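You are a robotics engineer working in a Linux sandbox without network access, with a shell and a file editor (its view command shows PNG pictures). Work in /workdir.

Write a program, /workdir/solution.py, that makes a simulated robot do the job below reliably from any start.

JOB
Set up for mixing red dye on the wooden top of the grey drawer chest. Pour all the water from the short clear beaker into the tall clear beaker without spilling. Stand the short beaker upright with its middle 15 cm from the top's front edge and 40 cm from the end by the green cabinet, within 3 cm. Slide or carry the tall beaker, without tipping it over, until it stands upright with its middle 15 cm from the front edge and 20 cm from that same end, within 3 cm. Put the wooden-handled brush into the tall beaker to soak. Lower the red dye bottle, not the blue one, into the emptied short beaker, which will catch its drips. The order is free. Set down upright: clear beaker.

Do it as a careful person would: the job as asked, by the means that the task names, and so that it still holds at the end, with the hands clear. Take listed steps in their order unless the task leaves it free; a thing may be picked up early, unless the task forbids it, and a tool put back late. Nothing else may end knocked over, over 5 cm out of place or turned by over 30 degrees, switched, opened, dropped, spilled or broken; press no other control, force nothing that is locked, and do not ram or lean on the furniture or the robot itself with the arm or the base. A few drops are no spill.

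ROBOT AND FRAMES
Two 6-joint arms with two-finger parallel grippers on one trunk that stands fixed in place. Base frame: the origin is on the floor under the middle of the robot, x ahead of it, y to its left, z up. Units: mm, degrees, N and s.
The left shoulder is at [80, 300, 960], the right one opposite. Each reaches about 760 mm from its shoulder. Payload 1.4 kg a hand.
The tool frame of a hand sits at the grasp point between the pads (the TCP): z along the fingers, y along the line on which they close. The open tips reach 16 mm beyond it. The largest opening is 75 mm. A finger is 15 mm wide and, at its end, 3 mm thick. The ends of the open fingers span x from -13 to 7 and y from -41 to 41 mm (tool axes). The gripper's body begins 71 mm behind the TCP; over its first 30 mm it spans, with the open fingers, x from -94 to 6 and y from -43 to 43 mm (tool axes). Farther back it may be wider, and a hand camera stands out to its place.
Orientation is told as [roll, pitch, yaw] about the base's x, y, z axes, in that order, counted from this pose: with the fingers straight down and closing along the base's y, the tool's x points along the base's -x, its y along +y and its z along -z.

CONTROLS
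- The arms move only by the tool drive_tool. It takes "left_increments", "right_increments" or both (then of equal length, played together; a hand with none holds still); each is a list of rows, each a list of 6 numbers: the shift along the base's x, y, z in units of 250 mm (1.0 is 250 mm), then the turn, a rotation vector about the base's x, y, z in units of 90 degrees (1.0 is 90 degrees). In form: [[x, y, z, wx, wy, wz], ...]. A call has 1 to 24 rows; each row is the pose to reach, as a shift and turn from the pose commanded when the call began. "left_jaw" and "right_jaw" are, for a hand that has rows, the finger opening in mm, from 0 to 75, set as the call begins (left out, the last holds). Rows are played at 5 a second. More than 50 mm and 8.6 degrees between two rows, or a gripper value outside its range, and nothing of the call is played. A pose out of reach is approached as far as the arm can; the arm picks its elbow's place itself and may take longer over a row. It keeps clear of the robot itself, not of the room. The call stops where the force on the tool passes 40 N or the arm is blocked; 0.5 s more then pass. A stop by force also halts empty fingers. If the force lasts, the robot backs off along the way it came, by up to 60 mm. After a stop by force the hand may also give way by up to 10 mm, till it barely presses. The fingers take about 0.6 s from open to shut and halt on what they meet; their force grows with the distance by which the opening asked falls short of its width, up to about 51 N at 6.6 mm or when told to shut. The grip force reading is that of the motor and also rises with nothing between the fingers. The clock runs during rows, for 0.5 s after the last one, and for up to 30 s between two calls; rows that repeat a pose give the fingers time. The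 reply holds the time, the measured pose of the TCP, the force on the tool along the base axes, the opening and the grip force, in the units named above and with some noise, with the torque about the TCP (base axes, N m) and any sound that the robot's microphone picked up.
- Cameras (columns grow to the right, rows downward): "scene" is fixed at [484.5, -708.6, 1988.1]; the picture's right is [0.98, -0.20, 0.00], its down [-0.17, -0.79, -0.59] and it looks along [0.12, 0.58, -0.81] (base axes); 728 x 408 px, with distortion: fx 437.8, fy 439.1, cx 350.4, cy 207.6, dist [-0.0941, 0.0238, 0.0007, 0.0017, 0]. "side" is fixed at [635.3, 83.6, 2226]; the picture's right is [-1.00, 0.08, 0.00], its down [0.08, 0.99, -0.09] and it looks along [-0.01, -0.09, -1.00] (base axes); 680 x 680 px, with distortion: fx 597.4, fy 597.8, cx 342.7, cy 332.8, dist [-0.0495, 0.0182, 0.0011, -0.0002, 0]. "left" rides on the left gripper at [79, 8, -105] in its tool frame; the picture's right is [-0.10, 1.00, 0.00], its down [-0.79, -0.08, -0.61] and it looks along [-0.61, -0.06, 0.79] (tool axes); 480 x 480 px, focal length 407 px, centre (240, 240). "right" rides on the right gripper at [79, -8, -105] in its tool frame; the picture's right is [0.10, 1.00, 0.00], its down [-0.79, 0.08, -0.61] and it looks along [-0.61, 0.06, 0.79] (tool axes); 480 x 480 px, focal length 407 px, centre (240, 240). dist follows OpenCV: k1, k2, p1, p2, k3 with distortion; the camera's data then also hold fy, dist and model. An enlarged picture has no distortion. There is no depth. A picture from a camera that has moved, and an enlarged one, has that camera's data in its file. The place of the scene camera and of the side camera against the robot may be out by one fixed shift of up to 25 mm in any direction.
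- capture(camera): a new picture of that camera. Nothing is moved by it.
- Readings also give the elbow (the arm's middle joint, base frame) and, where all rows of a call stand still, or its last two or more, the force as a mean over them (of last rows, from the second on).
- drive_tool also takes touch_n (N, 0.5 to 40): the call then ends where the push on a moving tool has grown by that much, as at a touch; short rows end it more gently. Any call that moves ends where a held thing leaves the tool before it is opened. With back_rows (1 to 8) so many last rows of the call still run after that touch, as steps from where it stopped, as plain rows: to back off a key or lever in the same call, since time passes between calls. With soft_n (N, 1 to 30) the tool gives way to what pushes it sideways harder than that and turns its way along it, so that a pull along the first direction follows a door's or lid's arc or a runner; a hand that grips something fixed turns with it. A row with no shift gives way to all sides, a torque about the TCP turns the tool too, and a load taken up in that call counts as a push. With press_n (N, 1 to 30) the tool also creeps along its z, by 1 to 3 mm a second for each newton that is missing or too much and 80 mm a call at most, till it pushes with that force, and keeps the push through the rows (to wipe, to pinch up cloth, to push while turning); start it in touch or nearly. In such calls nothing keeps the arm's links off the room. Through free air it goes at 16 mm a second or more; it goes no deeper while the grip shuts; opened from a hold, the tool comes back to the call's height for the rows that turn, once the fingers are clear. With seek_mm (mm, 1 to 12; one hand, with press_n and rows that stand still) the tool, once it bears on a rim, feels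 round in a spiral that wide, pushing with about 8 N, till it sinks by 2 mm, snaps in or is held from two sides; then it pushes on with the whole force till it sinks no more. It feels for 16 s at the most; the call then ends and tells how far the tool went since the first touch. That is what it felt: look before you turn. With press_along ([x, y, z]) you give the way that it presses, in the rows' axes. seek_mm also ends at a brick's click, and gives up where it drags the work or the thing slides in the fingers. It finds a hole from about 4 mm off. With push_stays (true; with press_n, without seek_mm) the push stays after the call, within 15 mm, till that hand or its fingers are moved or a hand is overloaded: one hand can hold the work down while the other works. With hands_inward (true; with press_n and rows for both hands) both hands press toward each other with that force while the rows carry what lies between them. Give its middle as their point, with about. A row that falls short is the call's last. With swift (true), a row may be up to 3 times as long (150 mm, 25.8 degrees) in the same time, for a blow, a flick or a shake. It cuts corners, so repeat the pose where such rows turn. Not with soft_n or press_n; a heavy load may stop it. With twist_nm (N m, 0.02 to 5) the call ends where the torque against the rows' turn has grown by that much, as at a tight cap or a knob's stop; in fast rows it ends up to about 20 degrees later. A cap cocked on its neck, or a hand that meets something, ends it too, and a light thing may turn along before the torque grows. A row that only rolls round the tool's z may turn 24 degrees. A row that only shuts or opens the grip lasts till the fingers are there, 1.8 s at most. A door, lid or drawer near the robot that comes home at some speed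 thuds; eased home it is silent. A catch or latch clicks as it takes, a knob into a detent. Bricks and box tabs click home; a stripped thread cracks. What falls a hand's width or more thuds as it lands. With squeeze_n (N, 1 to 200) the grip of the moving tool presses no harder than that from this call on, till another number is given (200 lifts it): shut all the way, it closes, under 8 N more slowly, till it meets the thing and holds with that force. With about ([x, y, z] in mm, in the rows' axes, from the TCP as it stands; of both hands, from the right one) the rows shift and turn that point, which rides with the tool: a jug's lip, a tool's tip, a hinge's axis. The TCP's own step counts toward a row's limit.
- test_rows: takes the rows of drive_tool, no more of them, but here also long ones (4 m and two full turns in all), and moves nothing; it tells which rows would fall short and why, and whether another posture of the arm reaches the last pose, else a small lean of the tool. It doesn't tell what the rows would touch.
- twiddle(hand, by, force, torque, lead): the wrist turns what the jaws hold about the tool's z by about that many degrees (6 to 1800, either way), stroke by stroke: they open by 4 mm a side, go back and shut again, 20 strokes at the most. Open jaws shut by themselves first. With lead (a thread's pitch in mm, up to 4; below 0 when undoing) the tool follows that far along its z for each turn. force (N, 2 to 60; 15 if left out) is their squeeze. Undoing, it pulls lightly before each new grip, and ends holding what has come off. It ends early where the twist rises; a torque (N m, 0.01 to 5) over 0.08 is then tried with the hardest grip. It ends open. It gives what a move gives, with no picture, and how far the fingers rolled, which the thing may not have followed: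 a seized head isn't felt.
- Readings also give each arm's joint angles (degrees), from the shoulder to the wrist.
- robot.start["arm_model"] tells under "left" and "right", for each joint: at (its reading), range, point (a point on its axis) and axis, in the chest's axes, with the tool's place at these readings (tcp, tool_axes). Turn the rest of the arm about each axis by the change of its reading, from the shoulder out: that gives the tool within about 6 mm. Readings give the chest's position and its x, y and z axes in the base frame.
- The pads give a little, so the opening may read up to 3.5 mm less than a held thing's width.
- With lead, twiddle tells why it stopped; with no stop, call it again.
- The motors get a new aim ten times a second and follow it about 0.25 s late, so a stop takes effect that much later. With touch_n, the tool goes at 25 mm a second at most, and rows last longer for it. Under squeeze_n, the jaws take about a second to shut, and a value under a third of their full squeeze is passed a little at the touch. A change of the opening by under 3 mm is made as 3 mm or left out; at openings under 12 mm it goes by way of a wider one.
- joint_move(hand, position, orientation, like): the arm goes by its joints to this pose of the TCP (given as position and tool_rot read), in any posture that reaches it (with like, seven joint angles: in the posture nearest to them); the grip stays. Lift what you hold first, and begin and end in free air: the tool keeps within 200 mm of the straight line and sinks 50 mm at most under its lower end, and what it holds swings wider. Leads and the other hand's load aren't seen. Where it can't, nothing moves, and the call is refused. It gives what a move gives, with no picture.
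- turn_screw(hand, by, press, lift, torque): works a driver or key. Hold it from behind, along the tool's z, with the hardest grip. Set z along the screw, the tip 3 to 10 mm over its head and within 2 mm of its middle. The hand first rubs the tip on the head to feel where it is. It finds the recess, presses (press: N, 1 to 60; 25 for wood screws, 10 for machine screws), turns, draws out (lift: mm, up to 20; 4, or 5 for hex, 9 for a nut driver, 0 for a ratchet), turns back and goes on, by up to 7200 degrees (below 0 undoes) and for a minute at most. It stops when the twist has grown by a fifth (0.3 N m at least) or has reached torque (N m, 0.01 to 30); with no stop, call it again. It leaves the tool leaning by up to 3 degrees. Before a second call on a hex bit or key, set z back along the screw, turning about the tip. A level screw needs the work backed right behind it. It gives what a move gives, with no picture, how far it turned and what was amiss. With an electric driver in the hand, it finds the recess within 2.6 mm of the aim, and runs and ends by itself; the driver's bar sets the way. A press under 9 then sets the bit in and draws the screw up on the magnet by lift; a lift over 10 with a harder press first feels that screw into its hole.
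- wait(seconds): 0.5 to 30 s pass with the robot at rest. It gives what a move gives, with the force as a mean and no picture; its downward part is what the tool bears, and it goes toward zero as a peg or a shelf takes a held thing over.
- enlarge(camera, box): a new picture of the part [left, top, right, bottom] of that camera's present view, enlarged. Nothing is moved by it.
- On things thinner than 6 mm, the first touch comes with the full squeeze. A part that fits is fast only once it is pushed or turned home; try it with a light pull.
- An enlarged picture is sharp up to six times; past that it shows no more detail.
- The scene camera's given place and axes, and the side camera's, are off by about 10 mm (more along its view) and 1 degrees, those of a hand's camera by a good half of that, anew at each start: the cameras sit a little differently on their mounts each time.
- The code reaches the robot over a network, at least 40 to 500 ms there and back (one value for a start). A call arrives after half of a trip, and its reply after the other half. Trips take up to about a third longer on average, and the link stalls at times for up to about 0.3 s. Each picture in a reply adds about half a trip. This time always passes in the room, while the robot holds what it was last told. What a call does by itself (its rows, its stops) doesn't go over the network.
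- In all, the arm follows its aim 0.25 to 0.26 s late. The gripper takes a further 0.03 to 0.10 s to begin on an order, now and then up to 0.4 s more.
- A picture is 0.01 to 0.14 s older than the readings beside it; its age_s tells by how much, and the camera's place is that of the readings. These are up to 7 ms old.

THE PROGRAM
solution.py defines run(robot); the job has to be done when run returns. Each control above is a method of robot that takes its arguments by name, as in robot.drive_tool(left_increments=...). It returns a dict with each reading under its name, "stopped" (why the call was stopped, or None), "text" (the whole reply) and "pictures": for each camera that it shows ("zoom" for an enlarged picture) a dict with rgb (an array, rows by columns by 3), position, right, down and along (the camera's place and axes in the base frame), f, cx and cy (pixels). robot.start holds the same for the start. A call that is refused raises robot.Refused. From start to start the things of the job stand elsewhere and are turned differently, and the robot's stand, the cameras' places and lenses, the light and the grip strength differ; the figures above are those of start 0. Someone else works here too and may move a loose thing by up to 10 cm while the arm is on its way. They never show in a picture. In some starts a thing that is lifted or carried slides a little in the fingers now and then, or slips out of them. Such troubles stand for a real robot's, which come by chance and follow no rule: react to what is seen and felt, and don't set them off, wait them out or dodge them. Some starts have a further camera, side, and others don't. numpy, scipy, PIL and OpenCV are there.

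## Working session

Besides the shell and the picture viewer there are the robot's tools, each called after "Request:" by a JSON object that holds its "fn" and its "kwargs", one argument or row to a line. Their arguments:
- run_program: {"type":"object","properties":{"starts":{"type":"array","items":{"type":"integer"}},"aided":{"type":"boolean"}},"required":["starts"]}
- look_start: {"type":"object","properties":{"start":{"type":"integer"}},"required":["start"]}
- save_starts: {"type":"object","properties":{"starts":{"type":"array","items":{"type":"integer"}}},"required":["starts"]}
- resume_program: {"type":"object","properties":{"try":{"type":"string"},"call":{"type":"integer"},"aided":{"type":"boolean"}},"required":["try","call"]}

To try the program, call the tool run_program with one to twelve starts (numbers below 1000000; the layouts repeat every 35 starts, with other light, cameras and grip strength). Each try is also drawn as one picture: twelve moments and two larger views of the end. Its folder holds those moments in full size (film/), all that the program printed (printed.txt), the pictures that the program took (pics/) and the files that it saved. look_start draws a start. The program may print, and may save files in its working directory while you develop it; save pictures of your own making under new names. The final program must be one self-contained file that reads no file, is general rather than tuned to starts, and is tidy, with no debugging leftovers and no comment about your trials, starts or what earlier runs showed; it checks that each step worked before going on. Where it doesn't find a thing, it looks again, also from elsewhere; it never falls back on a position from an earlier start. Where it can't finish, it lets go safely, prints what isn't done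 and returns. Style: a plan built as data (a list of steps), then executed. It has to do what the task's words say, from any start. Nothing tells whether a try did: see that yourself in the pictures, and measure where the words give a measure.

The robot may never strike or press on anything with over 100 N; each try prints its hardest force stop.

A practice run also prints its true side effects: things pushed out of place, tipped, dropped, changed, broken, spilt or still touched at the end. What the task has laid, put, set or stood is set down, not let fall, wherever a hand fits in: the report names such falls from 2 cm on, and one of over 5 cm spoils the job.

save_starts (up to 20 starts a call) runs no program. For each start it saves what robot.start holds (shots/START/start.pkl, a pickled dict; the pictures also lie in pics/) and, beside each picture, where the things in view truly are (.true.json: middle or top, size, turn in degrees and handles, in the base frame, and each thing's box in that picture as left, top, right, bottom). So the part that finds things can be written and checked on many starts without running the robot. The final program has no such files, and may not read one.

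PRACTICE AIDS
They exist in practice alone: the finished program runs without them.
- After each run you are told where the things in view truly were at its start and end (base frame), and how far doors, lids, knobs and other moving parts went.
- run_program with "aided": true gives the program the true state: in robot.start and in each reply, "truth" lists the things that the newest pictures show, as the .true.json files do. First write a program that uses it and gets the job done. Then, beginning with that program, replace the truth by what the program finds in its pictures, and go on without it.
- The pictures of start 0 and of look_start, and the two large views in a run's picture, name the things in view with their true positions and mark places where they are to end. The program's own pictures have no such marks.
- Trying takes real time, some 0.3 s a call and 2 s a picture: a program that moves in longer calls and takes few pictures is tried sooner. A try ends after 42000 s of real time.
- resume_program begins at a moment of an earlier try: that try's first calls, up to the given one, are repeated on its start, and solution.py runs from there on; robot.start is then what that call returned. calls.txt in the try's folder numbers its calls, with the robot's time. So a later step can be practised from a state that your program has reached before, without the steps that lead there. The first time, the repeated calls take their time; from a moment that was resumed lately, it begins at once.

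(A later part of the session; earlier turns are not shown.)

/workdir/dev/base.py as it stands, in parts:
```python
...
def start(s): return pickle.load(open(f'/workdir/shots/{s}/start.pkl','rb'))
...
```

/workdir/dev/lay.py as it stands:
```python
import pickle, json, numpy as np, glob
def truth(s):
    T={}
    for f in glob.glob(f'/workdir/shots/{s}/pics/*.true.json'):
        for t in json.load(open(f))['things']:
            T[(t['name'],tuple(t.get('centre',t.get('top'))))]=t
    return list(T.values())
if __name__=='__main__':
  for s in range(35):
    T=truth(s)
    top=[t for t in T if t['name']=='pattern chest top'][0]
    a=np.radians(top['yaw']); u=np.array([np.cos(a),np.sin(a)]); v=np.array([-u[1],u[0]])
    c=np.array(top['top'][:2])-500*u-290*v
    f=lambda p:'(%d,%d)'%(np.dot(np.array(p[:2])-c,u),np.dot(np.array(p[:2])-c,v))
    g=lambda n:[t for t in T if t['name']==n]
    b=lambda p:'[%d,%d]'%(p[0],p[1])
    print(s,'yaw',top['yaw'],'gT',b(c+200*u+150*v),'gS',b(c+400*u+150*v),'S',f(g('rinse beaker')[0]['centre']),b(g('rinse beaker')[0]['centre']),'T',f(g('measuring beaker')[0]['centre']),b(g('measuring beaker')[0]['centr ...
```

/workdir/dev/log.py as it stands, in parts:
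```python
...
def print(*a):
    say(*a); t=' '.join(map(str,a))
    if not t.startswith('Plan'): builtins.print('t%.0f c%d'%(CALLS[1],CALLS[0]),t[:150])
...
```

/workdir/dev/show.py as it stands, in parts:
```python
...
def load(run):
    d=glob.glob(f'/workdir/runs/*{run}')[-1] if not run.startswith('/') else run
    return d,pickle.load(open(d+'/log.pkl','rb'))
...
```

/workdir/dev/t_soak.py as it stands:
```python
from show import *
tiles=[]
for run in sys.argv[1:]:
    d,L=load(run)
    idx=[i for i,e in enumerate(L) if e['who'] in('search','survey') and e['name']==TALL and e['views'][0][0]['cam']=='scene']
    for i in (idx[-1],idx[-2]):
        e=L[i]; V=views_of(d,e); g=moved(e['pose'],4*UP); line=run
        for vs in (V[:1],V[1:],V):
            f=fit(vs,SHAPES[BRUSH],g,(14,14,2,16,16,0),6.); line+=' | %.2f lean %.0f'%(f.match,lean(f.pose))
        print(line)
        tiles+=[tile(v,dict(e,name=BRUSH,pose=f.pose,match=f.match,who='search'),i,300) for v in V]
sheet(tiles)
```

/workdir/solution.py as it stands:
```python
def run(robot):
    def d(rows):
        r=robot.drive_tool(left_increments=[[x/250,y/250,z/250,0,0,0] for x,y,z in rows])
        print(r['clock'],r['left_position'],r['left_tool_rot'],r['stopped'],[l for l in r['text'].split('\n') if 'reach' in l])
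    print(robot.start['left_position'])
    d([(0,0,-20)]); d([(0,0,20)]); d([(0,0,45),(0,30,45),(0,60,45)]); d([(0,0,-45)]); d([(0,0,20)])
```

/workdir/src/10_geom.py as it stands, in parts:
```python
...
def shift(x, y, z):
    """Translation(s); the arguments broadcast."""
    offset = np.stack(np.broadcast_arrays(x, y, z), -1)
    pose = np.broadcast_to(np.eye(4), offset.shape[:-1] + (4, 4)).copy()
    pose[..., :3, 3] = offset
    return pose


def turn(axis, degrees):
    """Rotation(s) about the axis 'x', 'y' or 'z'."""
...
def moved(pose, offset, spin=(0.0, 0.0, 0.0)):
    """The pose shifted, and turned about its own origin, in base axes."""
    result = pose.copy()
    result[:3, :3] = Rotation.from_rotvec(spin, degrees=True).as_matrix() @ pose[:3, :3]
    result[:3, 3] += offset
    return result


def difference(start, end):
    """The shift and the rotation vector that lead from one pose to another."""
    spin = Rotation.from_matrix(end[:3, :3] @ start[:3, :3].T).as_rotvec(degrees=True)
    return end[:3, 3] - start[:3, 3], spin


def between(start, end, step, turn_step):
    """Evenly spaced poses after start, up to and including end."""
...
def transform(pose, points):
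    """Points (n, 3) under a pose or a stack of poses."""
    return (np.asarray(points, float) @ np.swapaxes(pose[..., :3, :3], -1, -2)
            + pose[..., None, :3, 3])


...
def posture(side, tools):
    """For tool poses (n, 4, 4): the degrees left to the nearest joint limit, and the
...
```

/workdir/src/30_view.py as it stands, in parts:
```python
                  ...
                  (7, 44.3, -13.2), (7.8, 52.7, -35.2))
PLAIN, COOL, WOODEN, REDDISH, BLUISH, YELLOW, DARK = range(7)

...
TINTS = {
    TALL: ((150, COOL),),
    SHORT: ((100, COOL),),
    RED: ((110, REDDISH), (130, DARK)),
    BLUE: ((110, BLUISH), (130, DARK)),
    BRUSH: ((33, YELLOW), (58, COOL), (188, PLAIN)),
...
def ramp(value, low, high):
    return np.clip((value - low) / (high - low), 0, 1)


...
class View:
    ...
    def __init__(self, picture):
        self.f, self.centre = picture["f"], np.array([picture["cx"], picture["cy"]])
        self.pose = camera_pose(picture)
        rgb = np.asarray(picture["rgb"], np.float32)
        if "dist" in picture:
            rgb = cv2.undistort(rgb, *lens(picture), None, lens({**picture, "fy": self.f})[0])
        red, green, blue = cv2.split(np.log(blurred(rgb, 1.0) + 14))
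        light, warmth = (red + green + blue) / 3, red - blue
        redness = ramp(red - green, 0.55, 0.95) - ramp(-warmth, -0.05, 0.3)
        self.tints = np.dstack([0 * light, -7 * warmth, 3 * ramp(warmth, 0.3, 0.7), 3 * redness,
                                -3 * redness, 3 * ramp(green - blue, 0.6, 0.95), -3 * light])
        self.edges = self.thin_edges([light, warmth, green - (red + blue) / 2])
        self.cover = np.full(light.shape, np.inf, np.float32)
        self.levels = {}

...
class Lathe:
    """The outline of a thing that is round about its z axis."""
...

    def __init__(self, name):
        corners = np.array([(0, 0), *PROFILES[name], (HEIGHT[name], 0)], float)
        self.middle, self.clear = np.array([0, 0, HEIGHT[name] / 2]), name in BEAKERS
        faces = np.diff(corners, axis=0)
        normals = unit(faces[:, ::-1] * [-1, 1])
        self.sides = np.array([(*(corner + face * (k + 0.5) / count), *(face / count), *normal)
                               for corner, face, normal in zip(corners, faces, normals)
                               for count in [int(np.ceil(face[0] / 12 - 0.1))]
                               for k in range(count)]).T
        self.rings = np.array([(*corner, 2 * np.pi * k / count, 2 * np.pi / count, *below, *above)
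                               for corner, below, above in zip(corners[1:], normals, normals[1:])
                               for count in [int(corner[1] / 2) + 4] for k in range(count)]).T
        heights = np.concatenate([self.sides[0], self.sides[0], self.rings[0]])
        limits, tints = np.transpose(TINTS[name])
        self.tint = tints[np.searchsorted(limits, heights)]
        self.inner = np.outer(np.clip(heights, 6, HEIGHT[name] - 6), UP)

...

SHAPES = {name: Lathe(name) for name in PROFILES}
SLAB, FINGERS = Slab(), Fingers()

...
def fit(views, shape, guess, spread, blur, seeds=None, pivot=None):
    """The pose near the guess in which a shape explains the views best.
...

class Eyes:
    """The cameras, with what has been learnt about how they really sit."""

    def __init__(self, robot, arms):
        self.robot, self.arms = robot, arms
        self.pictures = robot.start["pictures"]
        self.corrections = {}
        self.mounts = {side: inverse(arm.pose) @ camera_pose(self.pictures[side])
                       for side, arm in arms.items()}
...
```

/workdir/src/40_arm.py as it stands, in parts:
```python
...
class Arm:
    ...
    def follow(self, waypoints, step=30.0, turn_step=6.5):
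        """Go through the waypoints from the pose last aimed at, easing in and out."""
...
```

View /workdir/v/show.png

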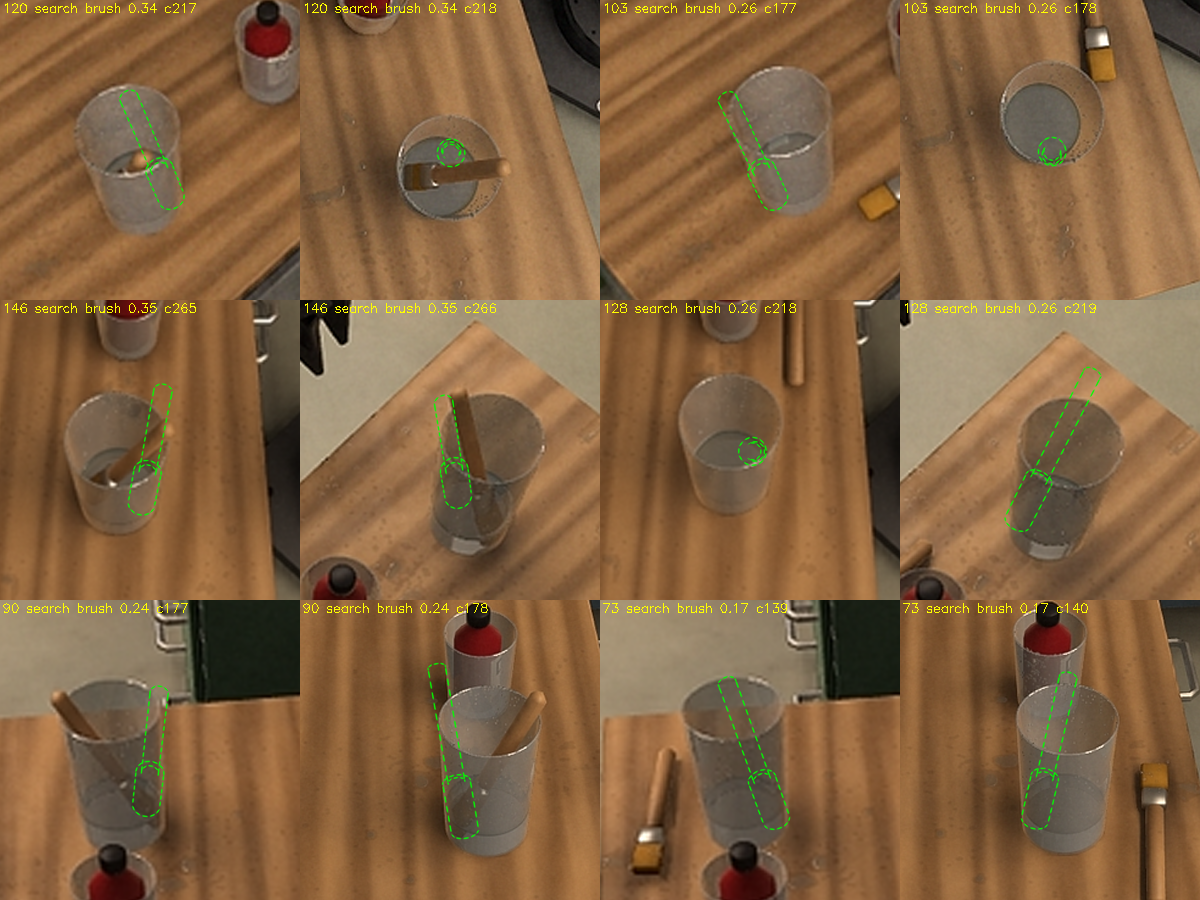

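```bash
cd /workdir; python3 - <<'E'
p='src/30_view.py'; s=open(p).read()
s=s.replace('''    def __init__(self, name):
        corners = np.array([(0, 0), *PROFILES[name], (HEIGHT[name], 0)], float)
        self.middle, self.clear = np.array([0, 0, HEIGHT[name] / 2]), name in BEAKERS
''','''    def __init__(self, profile, tints, clear=False):
        low, high = profile[0][0], profile[-1][0]
        corners = np.array([(low, 0), *profile, (high, 0)], float)
        self.middle, self.clear = UP * (low + high) / 2, clear
''')
s=s.replace("limits, tints = np.transpose(TINTS[name])","limits, tints = np.transpose(tints)")
s=s.replace("np.clip(heights, 6, HEIGHT[name] - 6)","np.clip(heights, low + 6, high - 6)")
s=s.replace('''SHAPES = {name: Lathe(name) for name in PROFILES}
''','''SHAPES = {name: Lathe(PROFILES[name], TINTS[name], name in BEAKERS) for name in PROFILES}
HANDLE = Lathe(((95, 8.5), (188, 8.5)), ((188, WARM),))
''')
s=s.replace("PLAIN, COOL, WOODEN, REDDISH, BLUISH, YELLOW, DARK = range(7)","PLAIN, COOL, WARM, WOODEN, REDDISH, BLUISH, YELLOW, DARK = range(8)")
s=s.replace('''        self.tints = np.dstack([0 * light, -7 * warmth, 3 * ramp(warmth, 0.3, 0.7), 3 * redness,
                                -3 * redness, 3 * ramp(green - blue, 0.6, 0.95), -3 * light])''','''        self.tints = np.dstack([0 * light, -7 * warmth, 7 * warmth, 3 * ramp(warmth, 0.3, 0.7),
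                                3 * redness, -3 * redness, 3 * ramp(green - blue, 0.6, 0.95),
                                -3 * light])''')
s=s.replace('''class Eyes:''','''def find_handle(views, tall):
    """The brush's handle in the tall beaker's mouth, leaning any way."""
    tilt, way = (values.ravel() for values in np.meshgrid(np.arange(0, 33, 2), np.arange(0, 6.3, 0.1)))
    direction = np.column_stack([np.cos(way), np.sin(way), 0 * way])
    slid = np.interp(tilt, (14, 30), (0, -36))[:, None]
    seeds = np.hstack([slid * direction, tilt[:, None] * np.cross(UP, direction)])
    upright = moved(tall, FLOOR_THICKNESS * UP)
    return fit(views, HANDLE, upright, (25, 25, 2, 25, 25, 0), 3.0, seeds, upright[:3, 3])


class Eyes:''')
open(p,'w').write(s)
E
cd dev; export OMP_NUM_THREADS=1 OPENBLAS_NUM_THREADS=1; sed -i 's/f=fit(vs,SHAPES\[BRUSH\],g,(14,14,2,16,16,0),6.)/f=find_handle(vs,e["pose"])/' t_soak.py; python3 t_soak.py 011_start1 011_start8 011_start21 011_start0 011_start5
```

```text
011_start1 | 0.89 lean 27 | 0.78 lean 4 | 0.75 lean 27
011_start1 | 0.20 lean 15 | 0.38 lean 14 | 0.24 lean 23
011_start8 | 0.74 lean 16 | 0.86 lean 21 | 0.67 lean 28
011_start8 | 0.21 lean 28 | 0.20 lean 19 | 0.19 lean 24
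011_start21 | 0.61 lean 24 | 0.61 lean 21 | 0.52 lean 24
011_start21 | 0.33 lean 18 | 0.27 lean 15 | 0.17 lean 26
011_start0 | 0.29 lean 8 | 0.14 lean 21 | 0.18 lean 12
011_start0 | 0.32 lean 8 | 0.19 lean 13 | 0.18 lean 8
011_start5 | 0.32 lean 5 | 0.29 lean 12 | 0.26 lean 13
011_start5 | 0.28 lean 11 | 0.28 lean 13 | 0.27 lean 14
```

```bash
cd /workdir/dev; export OMP_NUM_THREADS=1 OPENBLAS_NUM_THREADS=1; cat > hist.py <<'E'
from show import *
d,L=load(sys.argv[1]); last={}
for e in L:
    for meta,_,_ in e['views']:
        for t in (meta['truth'] or []):
            if len(sys.argv)>2 and not any(k in t['name'] for k in sys.argv[2:]): continue
            p=np.array(t.get('centre',t.get('top'))); seen=last.setdefault(t['name'],[])
            if not any(np.abs(p-q).max()<2 for q in seen[-2:]+seen[:2]):
                seen.append(p); print('c%d t%.0f %s'%(meta['call'],e['t'],e['who']),t['name'],p.round(),t.get('yaw'),{k:v for k,v in t.items() if k in('tilt','up')})
E
python3 hist.py 011_start8 counter measuring; python3 - <<'E'
from base import *
for x,y,z,yaw,p in ((215,450,1200,45,55),(215,450,1150,45,40),(285,300,1140,0,32),(270,200,1140,-28,32),(270,400,1140,28,32),(240,450,1140,40,32),(240,150,1140,-40,32)):
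    P=shift(x,y,z)@turn('z',yaw)@turn('y',-p)@FINGERS_DOWN
    print(x,y,z,yaw,p,posture('left',between(REST['left'],P,10,5))[0].min().round(1))
E
```

```text
c2 t4 tie_to_fingers measuring beaker [ 630. -139.  995.] 86.0 {'tilt': 0}
c2 t4 tie_to_fingers counter pattern [ 479. -290.  921.] -97.0 {'tilt': 0}
c26 t46 check_hold measuring beaker [ 643. -138. 1036.] 98.0 {'tilt': 4}
c30 t54 check_hold measuring beaker [ 426. -106. 1020.] 93.0 {'tilt': 3}
c42 t75 search measuring beaker [ 415. -114.  995.] 93.0 {'tilt': 0}
c90 t152 check_hold measuring beaker [ 424. -121. 1030.] 79.0 {'tilt': 4}
c90 t152 check_hold counter pattern [ 494. -317.  921.] -105.0 {'tilt': 0}
c95 t163 check_hold measuring beaker [ 525.  265. 1026.] 133.0 {'tilt': 2}
c107 t184 search measuring beaker [526. 275. 995.] 133.0 {'tilt': 0}
c265 t458 search measuring beaker [538. 274. 995.] 138.0 {'tilt': 0}
215 450 1200 45 55 17.4
215 450 1150 45 40 10.9
285 300 1140 0 32 5.4
270 200 1140 -28 32 5.9
270 400 1140 28 32 5.9
240 450 1140 40 32 6.1
240 150 1140 -40 32 6.1
```

```bash
cd /workdir; for s in 8 1 21; do grep -v "confirm\|search" runs/011_start$s/log.txt | tail -n 19 | head -n 17| cut -c1-130; echo; done
```

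```text
  settle left t406 c234 [431, 146, 963] err [-1, 0, -3, 0, 0, 0] lead [-3, -2, -1, -1, 0, 1] w 44.3
    139 sight brush m 0.94/0.19 [-3.1, 4.6, 0.1, -0.2, 0.1, -0.7]
  settle left t413 c240 [433, 153, 938] err [0, -2, 8, -1, -1, 0] lead [-2, 7, -37, 2, 2, 1] w 44.3
  set_jaw left t415 c241 [424, 154, 936] err [-10, -1, 7, -1, 2, 0] lead [0, 0, 0, 0, 0, 0] w 17.1
  settle left t421 c245 [433, 156, 964] err [0, 1, -1, 0, 0, 0] lead [-1, -10, 43, -3, -3, -1] w 17.1
    140 check_hold brush m 0.51/0.12 [-0.2, 3.0, -2.4, 2.2, -0.7, 0.4]
  hold: lean 89.3 w 17.1 tcp in thing [ -6.4  -1.2 162.1] err [0, 1, -1, 0, 0, 0]
  settle left t434 c252 [516, 269, 1249] err [0, 0, 3, 0, 0, 0] lead [-1, -8, 38, 1, 2, -3] w 17.1
    141 check_hold brush m 0.84/0.13 [2.0, -0.7, 0.7, -0.0, -1.4, -0.1]
  hold: lean 1.9 w 17.1 tcp in thing [ -6.6  -0.6 161.6] err [0, 0, 3, 0, 0, 0]
    142 check_load brush m 0.33/1.93 [-4.1, -6.0, -8.5, -1.3, 2.1, -2.1]
  realign [1.6 4.2]
  settle left t438 c256 [517, 274, 1251] err [-1, -1, 1, 0, 0, -1] lead [-1, -8, 38, 1, 2, -3] w 17.1
  settle left t446 c259 [518, 276, 1104] err [1, 1, 0, 0, 0, 0] lead [-1, -8, 33, 1, 2, -3] w 17.1
  unload left t451 c261 [516, 288, 1086] err [-2, 7, -1, -1, -8, 2] lead [0, 0, 0, 0, 0, 0] w 17.1
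  set_jaw left t453 c262 [517, 289, 1084] err [-1, 8, -3, -2, -8, 2] lead [0, 0, 0, 0, 0, 0] w 44.0
   !! [263, 454.1] None ['left hand out of reach, approached as far as the arm can: row 2 (row 2: joint 4 at its end (1 is at the 

  settle left t304 c184 [441, 110, 972] err [1, -1, 0, 0, 0, 0] lead [2, -4, -2, 0, 0, 0] w 44.5
    113 sight brush m 0.75/0.19 [-0.1, -0.1, -0.3, -0.2, -0.3, 0.5]
  settle left t310 c190 [447, 106, 939] err [2, -1, 3, 0, -1, 0] lead [-7, 2, -16, 2, 3, 0] w 44.3
  set_jaw left t312 c191 [436, 109, 937] err [-8, 1, 1, 0, 2, 0] lead [0, 0, 0, 0, 0, 0] w 17.2
  settle left t316 c194 [445, 108, 968] err [0, 0, -4, 0, 0, 0] lead [10, -2, 20, -2, -4, 0] w 17.2
    114 check_hold brush m 0.40/0.15 [-0.6, 1.9, -3.0, -1.4, 0.6, 0.2]
  hold: lean 89.2 w 17.2 tcp in thing [ -8.1   0.6 167.4] err [0, 0, -4, 0, 0, 0]
  settle left t330 c201 [533, 304, 1251] err [0, 0, -1, 0, 0, 0] lead [3, -4, 29, 0, -3, 3] w 17.0
    115 check_hold brush m 0.74/0.15 [1.6, 0.1, -1.4, -0.1, -0.3, -0.1]
  hold: lean 0.1 w 17.0 tcp in thing [ -9.3   0.5 168.9] err [0, 0, -1, 0, 0, 0]
    116 check_load brush m 0.17/0.80 [-5.0, -7.4, -1.1, -3.4, 1.0, -0.1]
  settle left t336 c208 [532, 305, 1249] err [-1, 0, 0, 0, 0, 0] lead [6, -3, 20, 0, -2, 3] w 17.0
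  settle left t344 c211 [533, 305, 1103] err [0, 0, 0, 0, 0, 0] lead [8, -3, 14, 0, -1, 3] w 17.0
  unload left t347 c213 [521, 308, 1102] err [-5, 1, 0, 1, -2, -4] lead [0, 0, 0, 0, 0, 0] w 17.0
   !! [214, 348.6] None ["left hand out of reach, approached as far as the arm can: row 1 (row 1: the arm can't take that pose fro
  set_jaw left t349 c214 [522, 307, 1101] err [-5, 0, 0, 1, -2, -4] lead [0, 0, 0, 0, 0, 0] w 44.1
   !! [216, 354.4] None ["left hand out of reach, approached as far as the arm can: row 13 (row 13: the arm would meet the robot's

  realign [-3.8 -5.7]
== put the brush into the tall beaker: right pitch 90 cost 13
  settle right t291 c146 [431, -173, 966] err [0, -1, -1, 0, 0, 0] lead [-3, 3, 5, 1, 0, 0] w 44.2
    83 sight brush m 0.76/0.19 [-4.0, 3.9, 0.1, -0.2, 0.0, 0.9]
  settle right t300 c152 [430, -168, 936] err [0, 1, 6, 0, -1, 0] lead [-3, -1, -21, 0, 3, 0] w 44.2
  set_jaw right t302 c153 [419, -166, 934] err [-11, 2, 4, 0, 2, 0] lead [0, 0, 0, 0, 0, 0] w 17.2
  settle right t308 c156 [431, -169, 968] err [1, -1, 2, 0, 0, 0] lead [3, -1, 38, 1, -4, -1] w 17.2
    84 check_hold brush m 0.51/0.14 [-0.9, -1.0, -3.2, 1.1, -0.2, -0.5]
  hold: lean 89.0 w 17.2 tcp in thing [ -8.7  -0.2 167.3] err [1, -1, 2, 0, 0, 0]
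  settle right t321 c161 [502, -276, 1252] err [1, 0, 1, 0, 0, 0] lead [0, 3, 32, 1, -2, -3] w 17.2
    85 check_hold brush m 0.67/0.14 [0.6, -0.4, 0.0, -0.3, -0.5, 0.3]
  hold: lean 1.0 w 17.2 tcp in thing [-8.700e+00 -1.000e-01  1.674e+02] err [1, 0, 1, 0, 0, 0]
    86 check_load brush m 0.22/2.00 [23.2, -1.1, 1.7, 1.4, -1.9, 0.1]
  settle right t326 c165 [502, -275, 1248] err [1, 1, 1, 0, 0, 0] lead [0, 3, 32, 1, -2, -3] w 17.2
  settle right t339 c171 [501, -276, 1107] err [1, 0, 6, 0, -1, 0] lead [0, 2, 6, 0, 2, -2] w 17.2
  unload right t343 c173 [503, -277, 1105] err [-1, -1, 0, 0, -3, 2] lead [0, 0, 0, 0, 0, 0] w 17.2
  set_jaw right t346 c174 [503, -277, 1089] err [0, -1, -16, -1, -1, 2] lead [0, 0, 0, 0, 0, 0] w 44.2
```

```bash
cd /workdir; grep -h '!!' runs/011_start{1,8,21,12}/log.txt | grep -v "joint 4 at" | cut -c1-420; cd dev; export OMP_NUM_THREADS=1 OPENBLAS_NUM_THREADS=1; python3 - <<'E'
from show import *
print([t for t in truth(1) if t['name']=='cement brush'])
print(json.dumps(start(1)['arm_model']['left'])[:1500])
d,L=load('011_start1')
for i in (115,):
    e=L[i]; cam=e['views'][0][1]; 
    print(cam.round(2))
E
python3 show.py 011_start1 112 113 114 115 116 011_start21 86 011_start8 139 141 142
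```

```text
   !! [214, 348.6] None ["left hand out of reach, approached as far as the arm can: row 1 (row 1: the arm can't take that pose from this posture; short by 0.0 mm and 3.0 degrees)"]
   !! [216, 354.4] None ["left hand out of reach, approached as far as the arm can: row 13 (row 13: the arm would meet the robot's body; short by 4.0 mm and 2.0 degrees)"]
   !! [181, 306.6] stopped in row 8 (left hand): the held thing left the tool; the commanded pose is now the measured one ['stopped in row 8 (left hand): the held thing left the tool; the commanded pose is now the measured one']
   !! [245, 383.7] None ["left hand out of reach, approached as far as the arm can: row 13 (row 13: the arm would meet the robot's body; short by 9.0 mm and 0.0 degrees)"]
   !! [246, 387.1] None ["right hand out of reach, approached as far as the arm can: row 14 (row 14: the arm would meet the robot's body; short by 10.0 mm and 0.0 degrees)"]
[{'name': 'cement brush', 'centre': [450.0, 185.0, 928.0], 'size': [188.0, 28.0, 16.0], 'yaw': 85.0, 'tilt': 0, 'foot_top_z': [920.0, 936.0]}]
{"at": [-0.28, 7.87, 0.0, 118.28, 53.48, 90.35, -0.28], "range": [[-148.0, 173.0], [-88.0, 118.0], [0.0, 0.0], [2.0, 175.0], [-88.0, 88.0], [2.0, 178.0], [-118.0, 118.0]], "point": [[60.0, 300.0, -40.9], [80.0, 300.1, 0.0], [80.0, 300.1, 0.0], [116.2, 300.3, 261.5], [349.4, 301.4, 165.4], [389.4, 301.6, 91.7], [350.1, 301.6, 56.1]], "axis": [[0.0, 0.0, -1.0], [-0.0049, 1.0, 0.0], [0.0, 0.0, 0.0], [-0.0049, 1.0, 0.0], [-0.0049, 1.0, 0.0], [1.0, 0.0049, 0.0064], [-0.0063, -0.0062, 1.0]], "slides": [false, false, false, false, false, false, false], "tcp": [306.9, 302.5, -75.2], "tool_axes": [[-1.0, -0.0001, -0.0063], [-0.0001, 1.0, 0.0062], [0.0063, 0.0062, -1.0]]}
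[[-2.00000e-02 -6.50000e-01  7.60000e-01  4.30540e+02]
 [ 9.90000e-01 -9.00000e-02 -5.00000e-02  3.05490e+02]
 [ 1.00000e-01  7.50000e-01  6.50000e-01  1.16161e+03]
 [ 0.00000e+00  0.00000e+00  0.00000e+00  1.00000e+00]]
```

View /workdir/v/show.png

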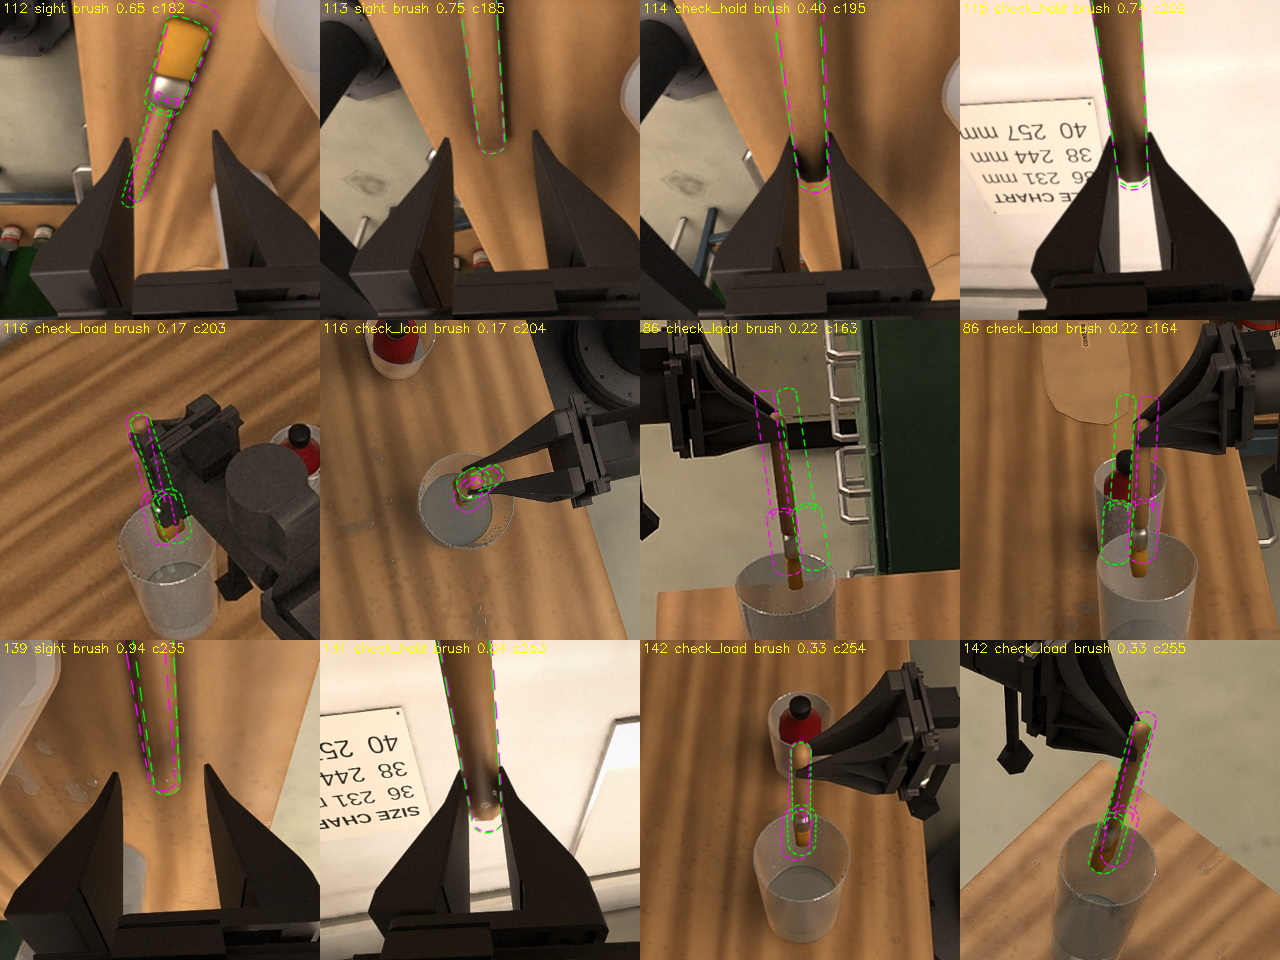

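```bash
cd /workdir; cat src/[0-9]*.py > solution.py; cat >> solution.py <<'E'
import pickle
def run(robot):
    arm=Arm(robot,'left'); arm.follow([moved(REST['left'],(70,0,90))]); R=np.random.default_rng(1); out=[]
    while len(out)<420:
        az=R.uniform(-80,70); r=R.uniform(150,330)
        P=shift(60+r*np.cos(np.radians(az)),300+r*np.sin(np.radians(az)),R.uniform(935,1280))@turn('z',az+R.normal(0,35))@turn('x',R.normal(0,10))@turn('y',-R.uniform(-20,95))@FINGERS_DOWN
        if posture('left',between(arm.aim,P,10,5))[0].min()<1: continue
        rep=robot.test_rows(left_increments=[(np.concatenate(difference(arm.command,P))/np.repeat((250,90),3)).tolist()])
        out.append((P,rep['text']))
    pickle.dump(out,open('tr.pkl','wb')); print([t[:300] for p,t in out if 'body' in t][:2], out[0][1][:200])
E
```

```text
(no output)
```

Request:
{"fn": "run_program", "kwargs": {
  "starts": [0],
  "aided": true
}}

```text
start 0: the program ran to its end; ended at 77 s after 421 calls; force stops 0; side effects: none; picture: runs/014_start0/film.png
truly, at the start (base frame, mm): rinse beaker middle [573.0, 219.0, 970.0], turned -4.0 degrees; measuring beaker middle [621.0, -32.0, 995.0], turned -148.0 degrees; pattern chest top top [639.0, -23.0, 920.0], turned -85.0 degrees; cement brush middle [325.0, 149.0, 928.0], turned 98.0 degrees; dye bottle middle [637.0, 420.0, 985.0], turned 20.0 degrees; counter pattern middle [513.0, -289.0, 921.0], turned -85.0 degrees; dye bottle middle [706.0, 471.0, 985.0], turned 95.0 degrees
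truly, at the end (base frame, mm): rinse beaker middle [573.0, 219.0, 970.0], turned -4.0 degrees; measuring beaker middle [621.0, -32.0, 995.0], turned -148.0 degrees; pattern chest top top [639.0, -23.0, 920.0], turned -85.0 degrees; cement brush middle [325.0, 149.0, 928.0], turned 98.0 degrees; dye bottle middle [637.0, 420.0, 985.0], turned 20.0 degrees; counter pattern middle [513.0, -289.0, 921.0], turned -85.0 degrees; dye bottle middle [706.0, 471.0, 985.0], turned 95.0 degrees
["left hand would fall short: row 1 (row 1: the arm would meet the robot's body; short by 25.0 mm and 5.0 degrees; no clear posture reaches the last pose from here; it does with the tool turned by [-12.0, 2.0, -9.0] degrees about the base axes)", "left hand would fall short: row 1 (row 1: the arm would meet the robot's body; short by 50.0 mm and 11.0 degrees; no clear posture reaches the last pose from here; it does with the tool turned by [-13.0, -1.0, -8.0] degrees about the base axes)"] every row is in reach
```

```bash
cd /workdir/dev; export OMP_NUM_THREADS=1 OPENBLAS_NUM_THREADS=1; python3 - <<'E'
from base import *
import collections
D=pickle.load(open('../runs/014_start0/tr.pkl','rb'))
print(collections.Counter(re.sub(r'; short.*','',t)[:90] for p,t in D))
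P=np.array([p for p,t in D]); bad=np.array(['body' in t or 'itself' in t for p,t in D]); ok=np.array(['every row' in t for p,t in D])
sl,el,fe=posture('left',P); S=SHOULDERS['left']
def seg(p,a,b):
    t=np.clip(((p-a)*(b-a)).sum(-1)/((b-a)**2).sum(-1),0,1); return np.linalg.norm(p-a-t[...,None]*(b-a),axis=-1)
cam=transform(P,[(84,0,-112)])[:,0]; wr=transform(P,[(-44,0,-166)])[:,0]; H=transform(P,HAND_SPHERES[:,:3])
F={'cam-upper':seg(cam,S,el),'cam-axis':seg(cam,S-(0,0,120),S),'wr-upper':seg(wr,S,el),'fe-sh':np.linalg.norm(fe-S,axis=1),'hand':(seg(H,S,el[:,None])-HAND_SPHERES[:,3]).min(1)}
F['camboth']=np.minimum(F['cam-upper'],F['cam-axis'])
for k,v in F.items(): print(k,'bad',np.percentile(v[bad],[0,50,80,90,100]).round(),'ok',np.percentile(v[ok],[0,2,10,50]).round())
for i in np.where(bad&(F['camboth']>85))[0][:20]: print({k:int(v[i]) for k,v in F.items()},cam[i].round(),wr[i].round(),re.findall('short by [\d.]+',D[i][1]))
P=REST['left'][None]; sl,el,fe=posture('left',P); print(seg(transform(P,[(84,0,-112)])[:,0],S,el),np.linalg.norm(fe-S))
E
```

```text
Counter({'every row is in reach': 406, "left hand would fall short: row 1 (row 1: the arm would meet the robot's body": 14})
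cam-upper bad [ 45.  63.  78.  90. 121.] ok [ 77.  89. 122. 174.]
cam-axis bad [ 45.  63.  78.  90. 101.] ok [ 77.  89. 131. 210.]
wr-upper bad [134. 181. 194. 197. 202.] ok [149. 178. 215. 256.]
fe-sh bad [176. 213. 228. 237. 245.] ok [120. 165. 237. 348.]
hand bad [23. 41. 56. 68. 78.] ok [ 55.  67. 100. 150.]
camboth bad [ 45.  63.  78.  90. 101.] ok [ 77.  89. 122. 174.]
{'cam-upper': 120, 'cam-axis': 101, 'wr-upper': 133, 'fe-sh': 208, 'hand': 77, 'camboth': 101} [103. 209. 894.] [ 101.  188. 1032.] ['short by 8.0']
{'cam-upper': 92, 'cam-axis': 92, 'wr-upper': 154, 'fe-sh': 175, 'hand': 70, 'camboth': 92} [126. 235. 959.] [ 126.  263. 1095.] ['short by 25.0']
[98.89916319] 235.01901830912863<stdin>:13: SyntaxWarning: invalid escape sequence '\d'
```

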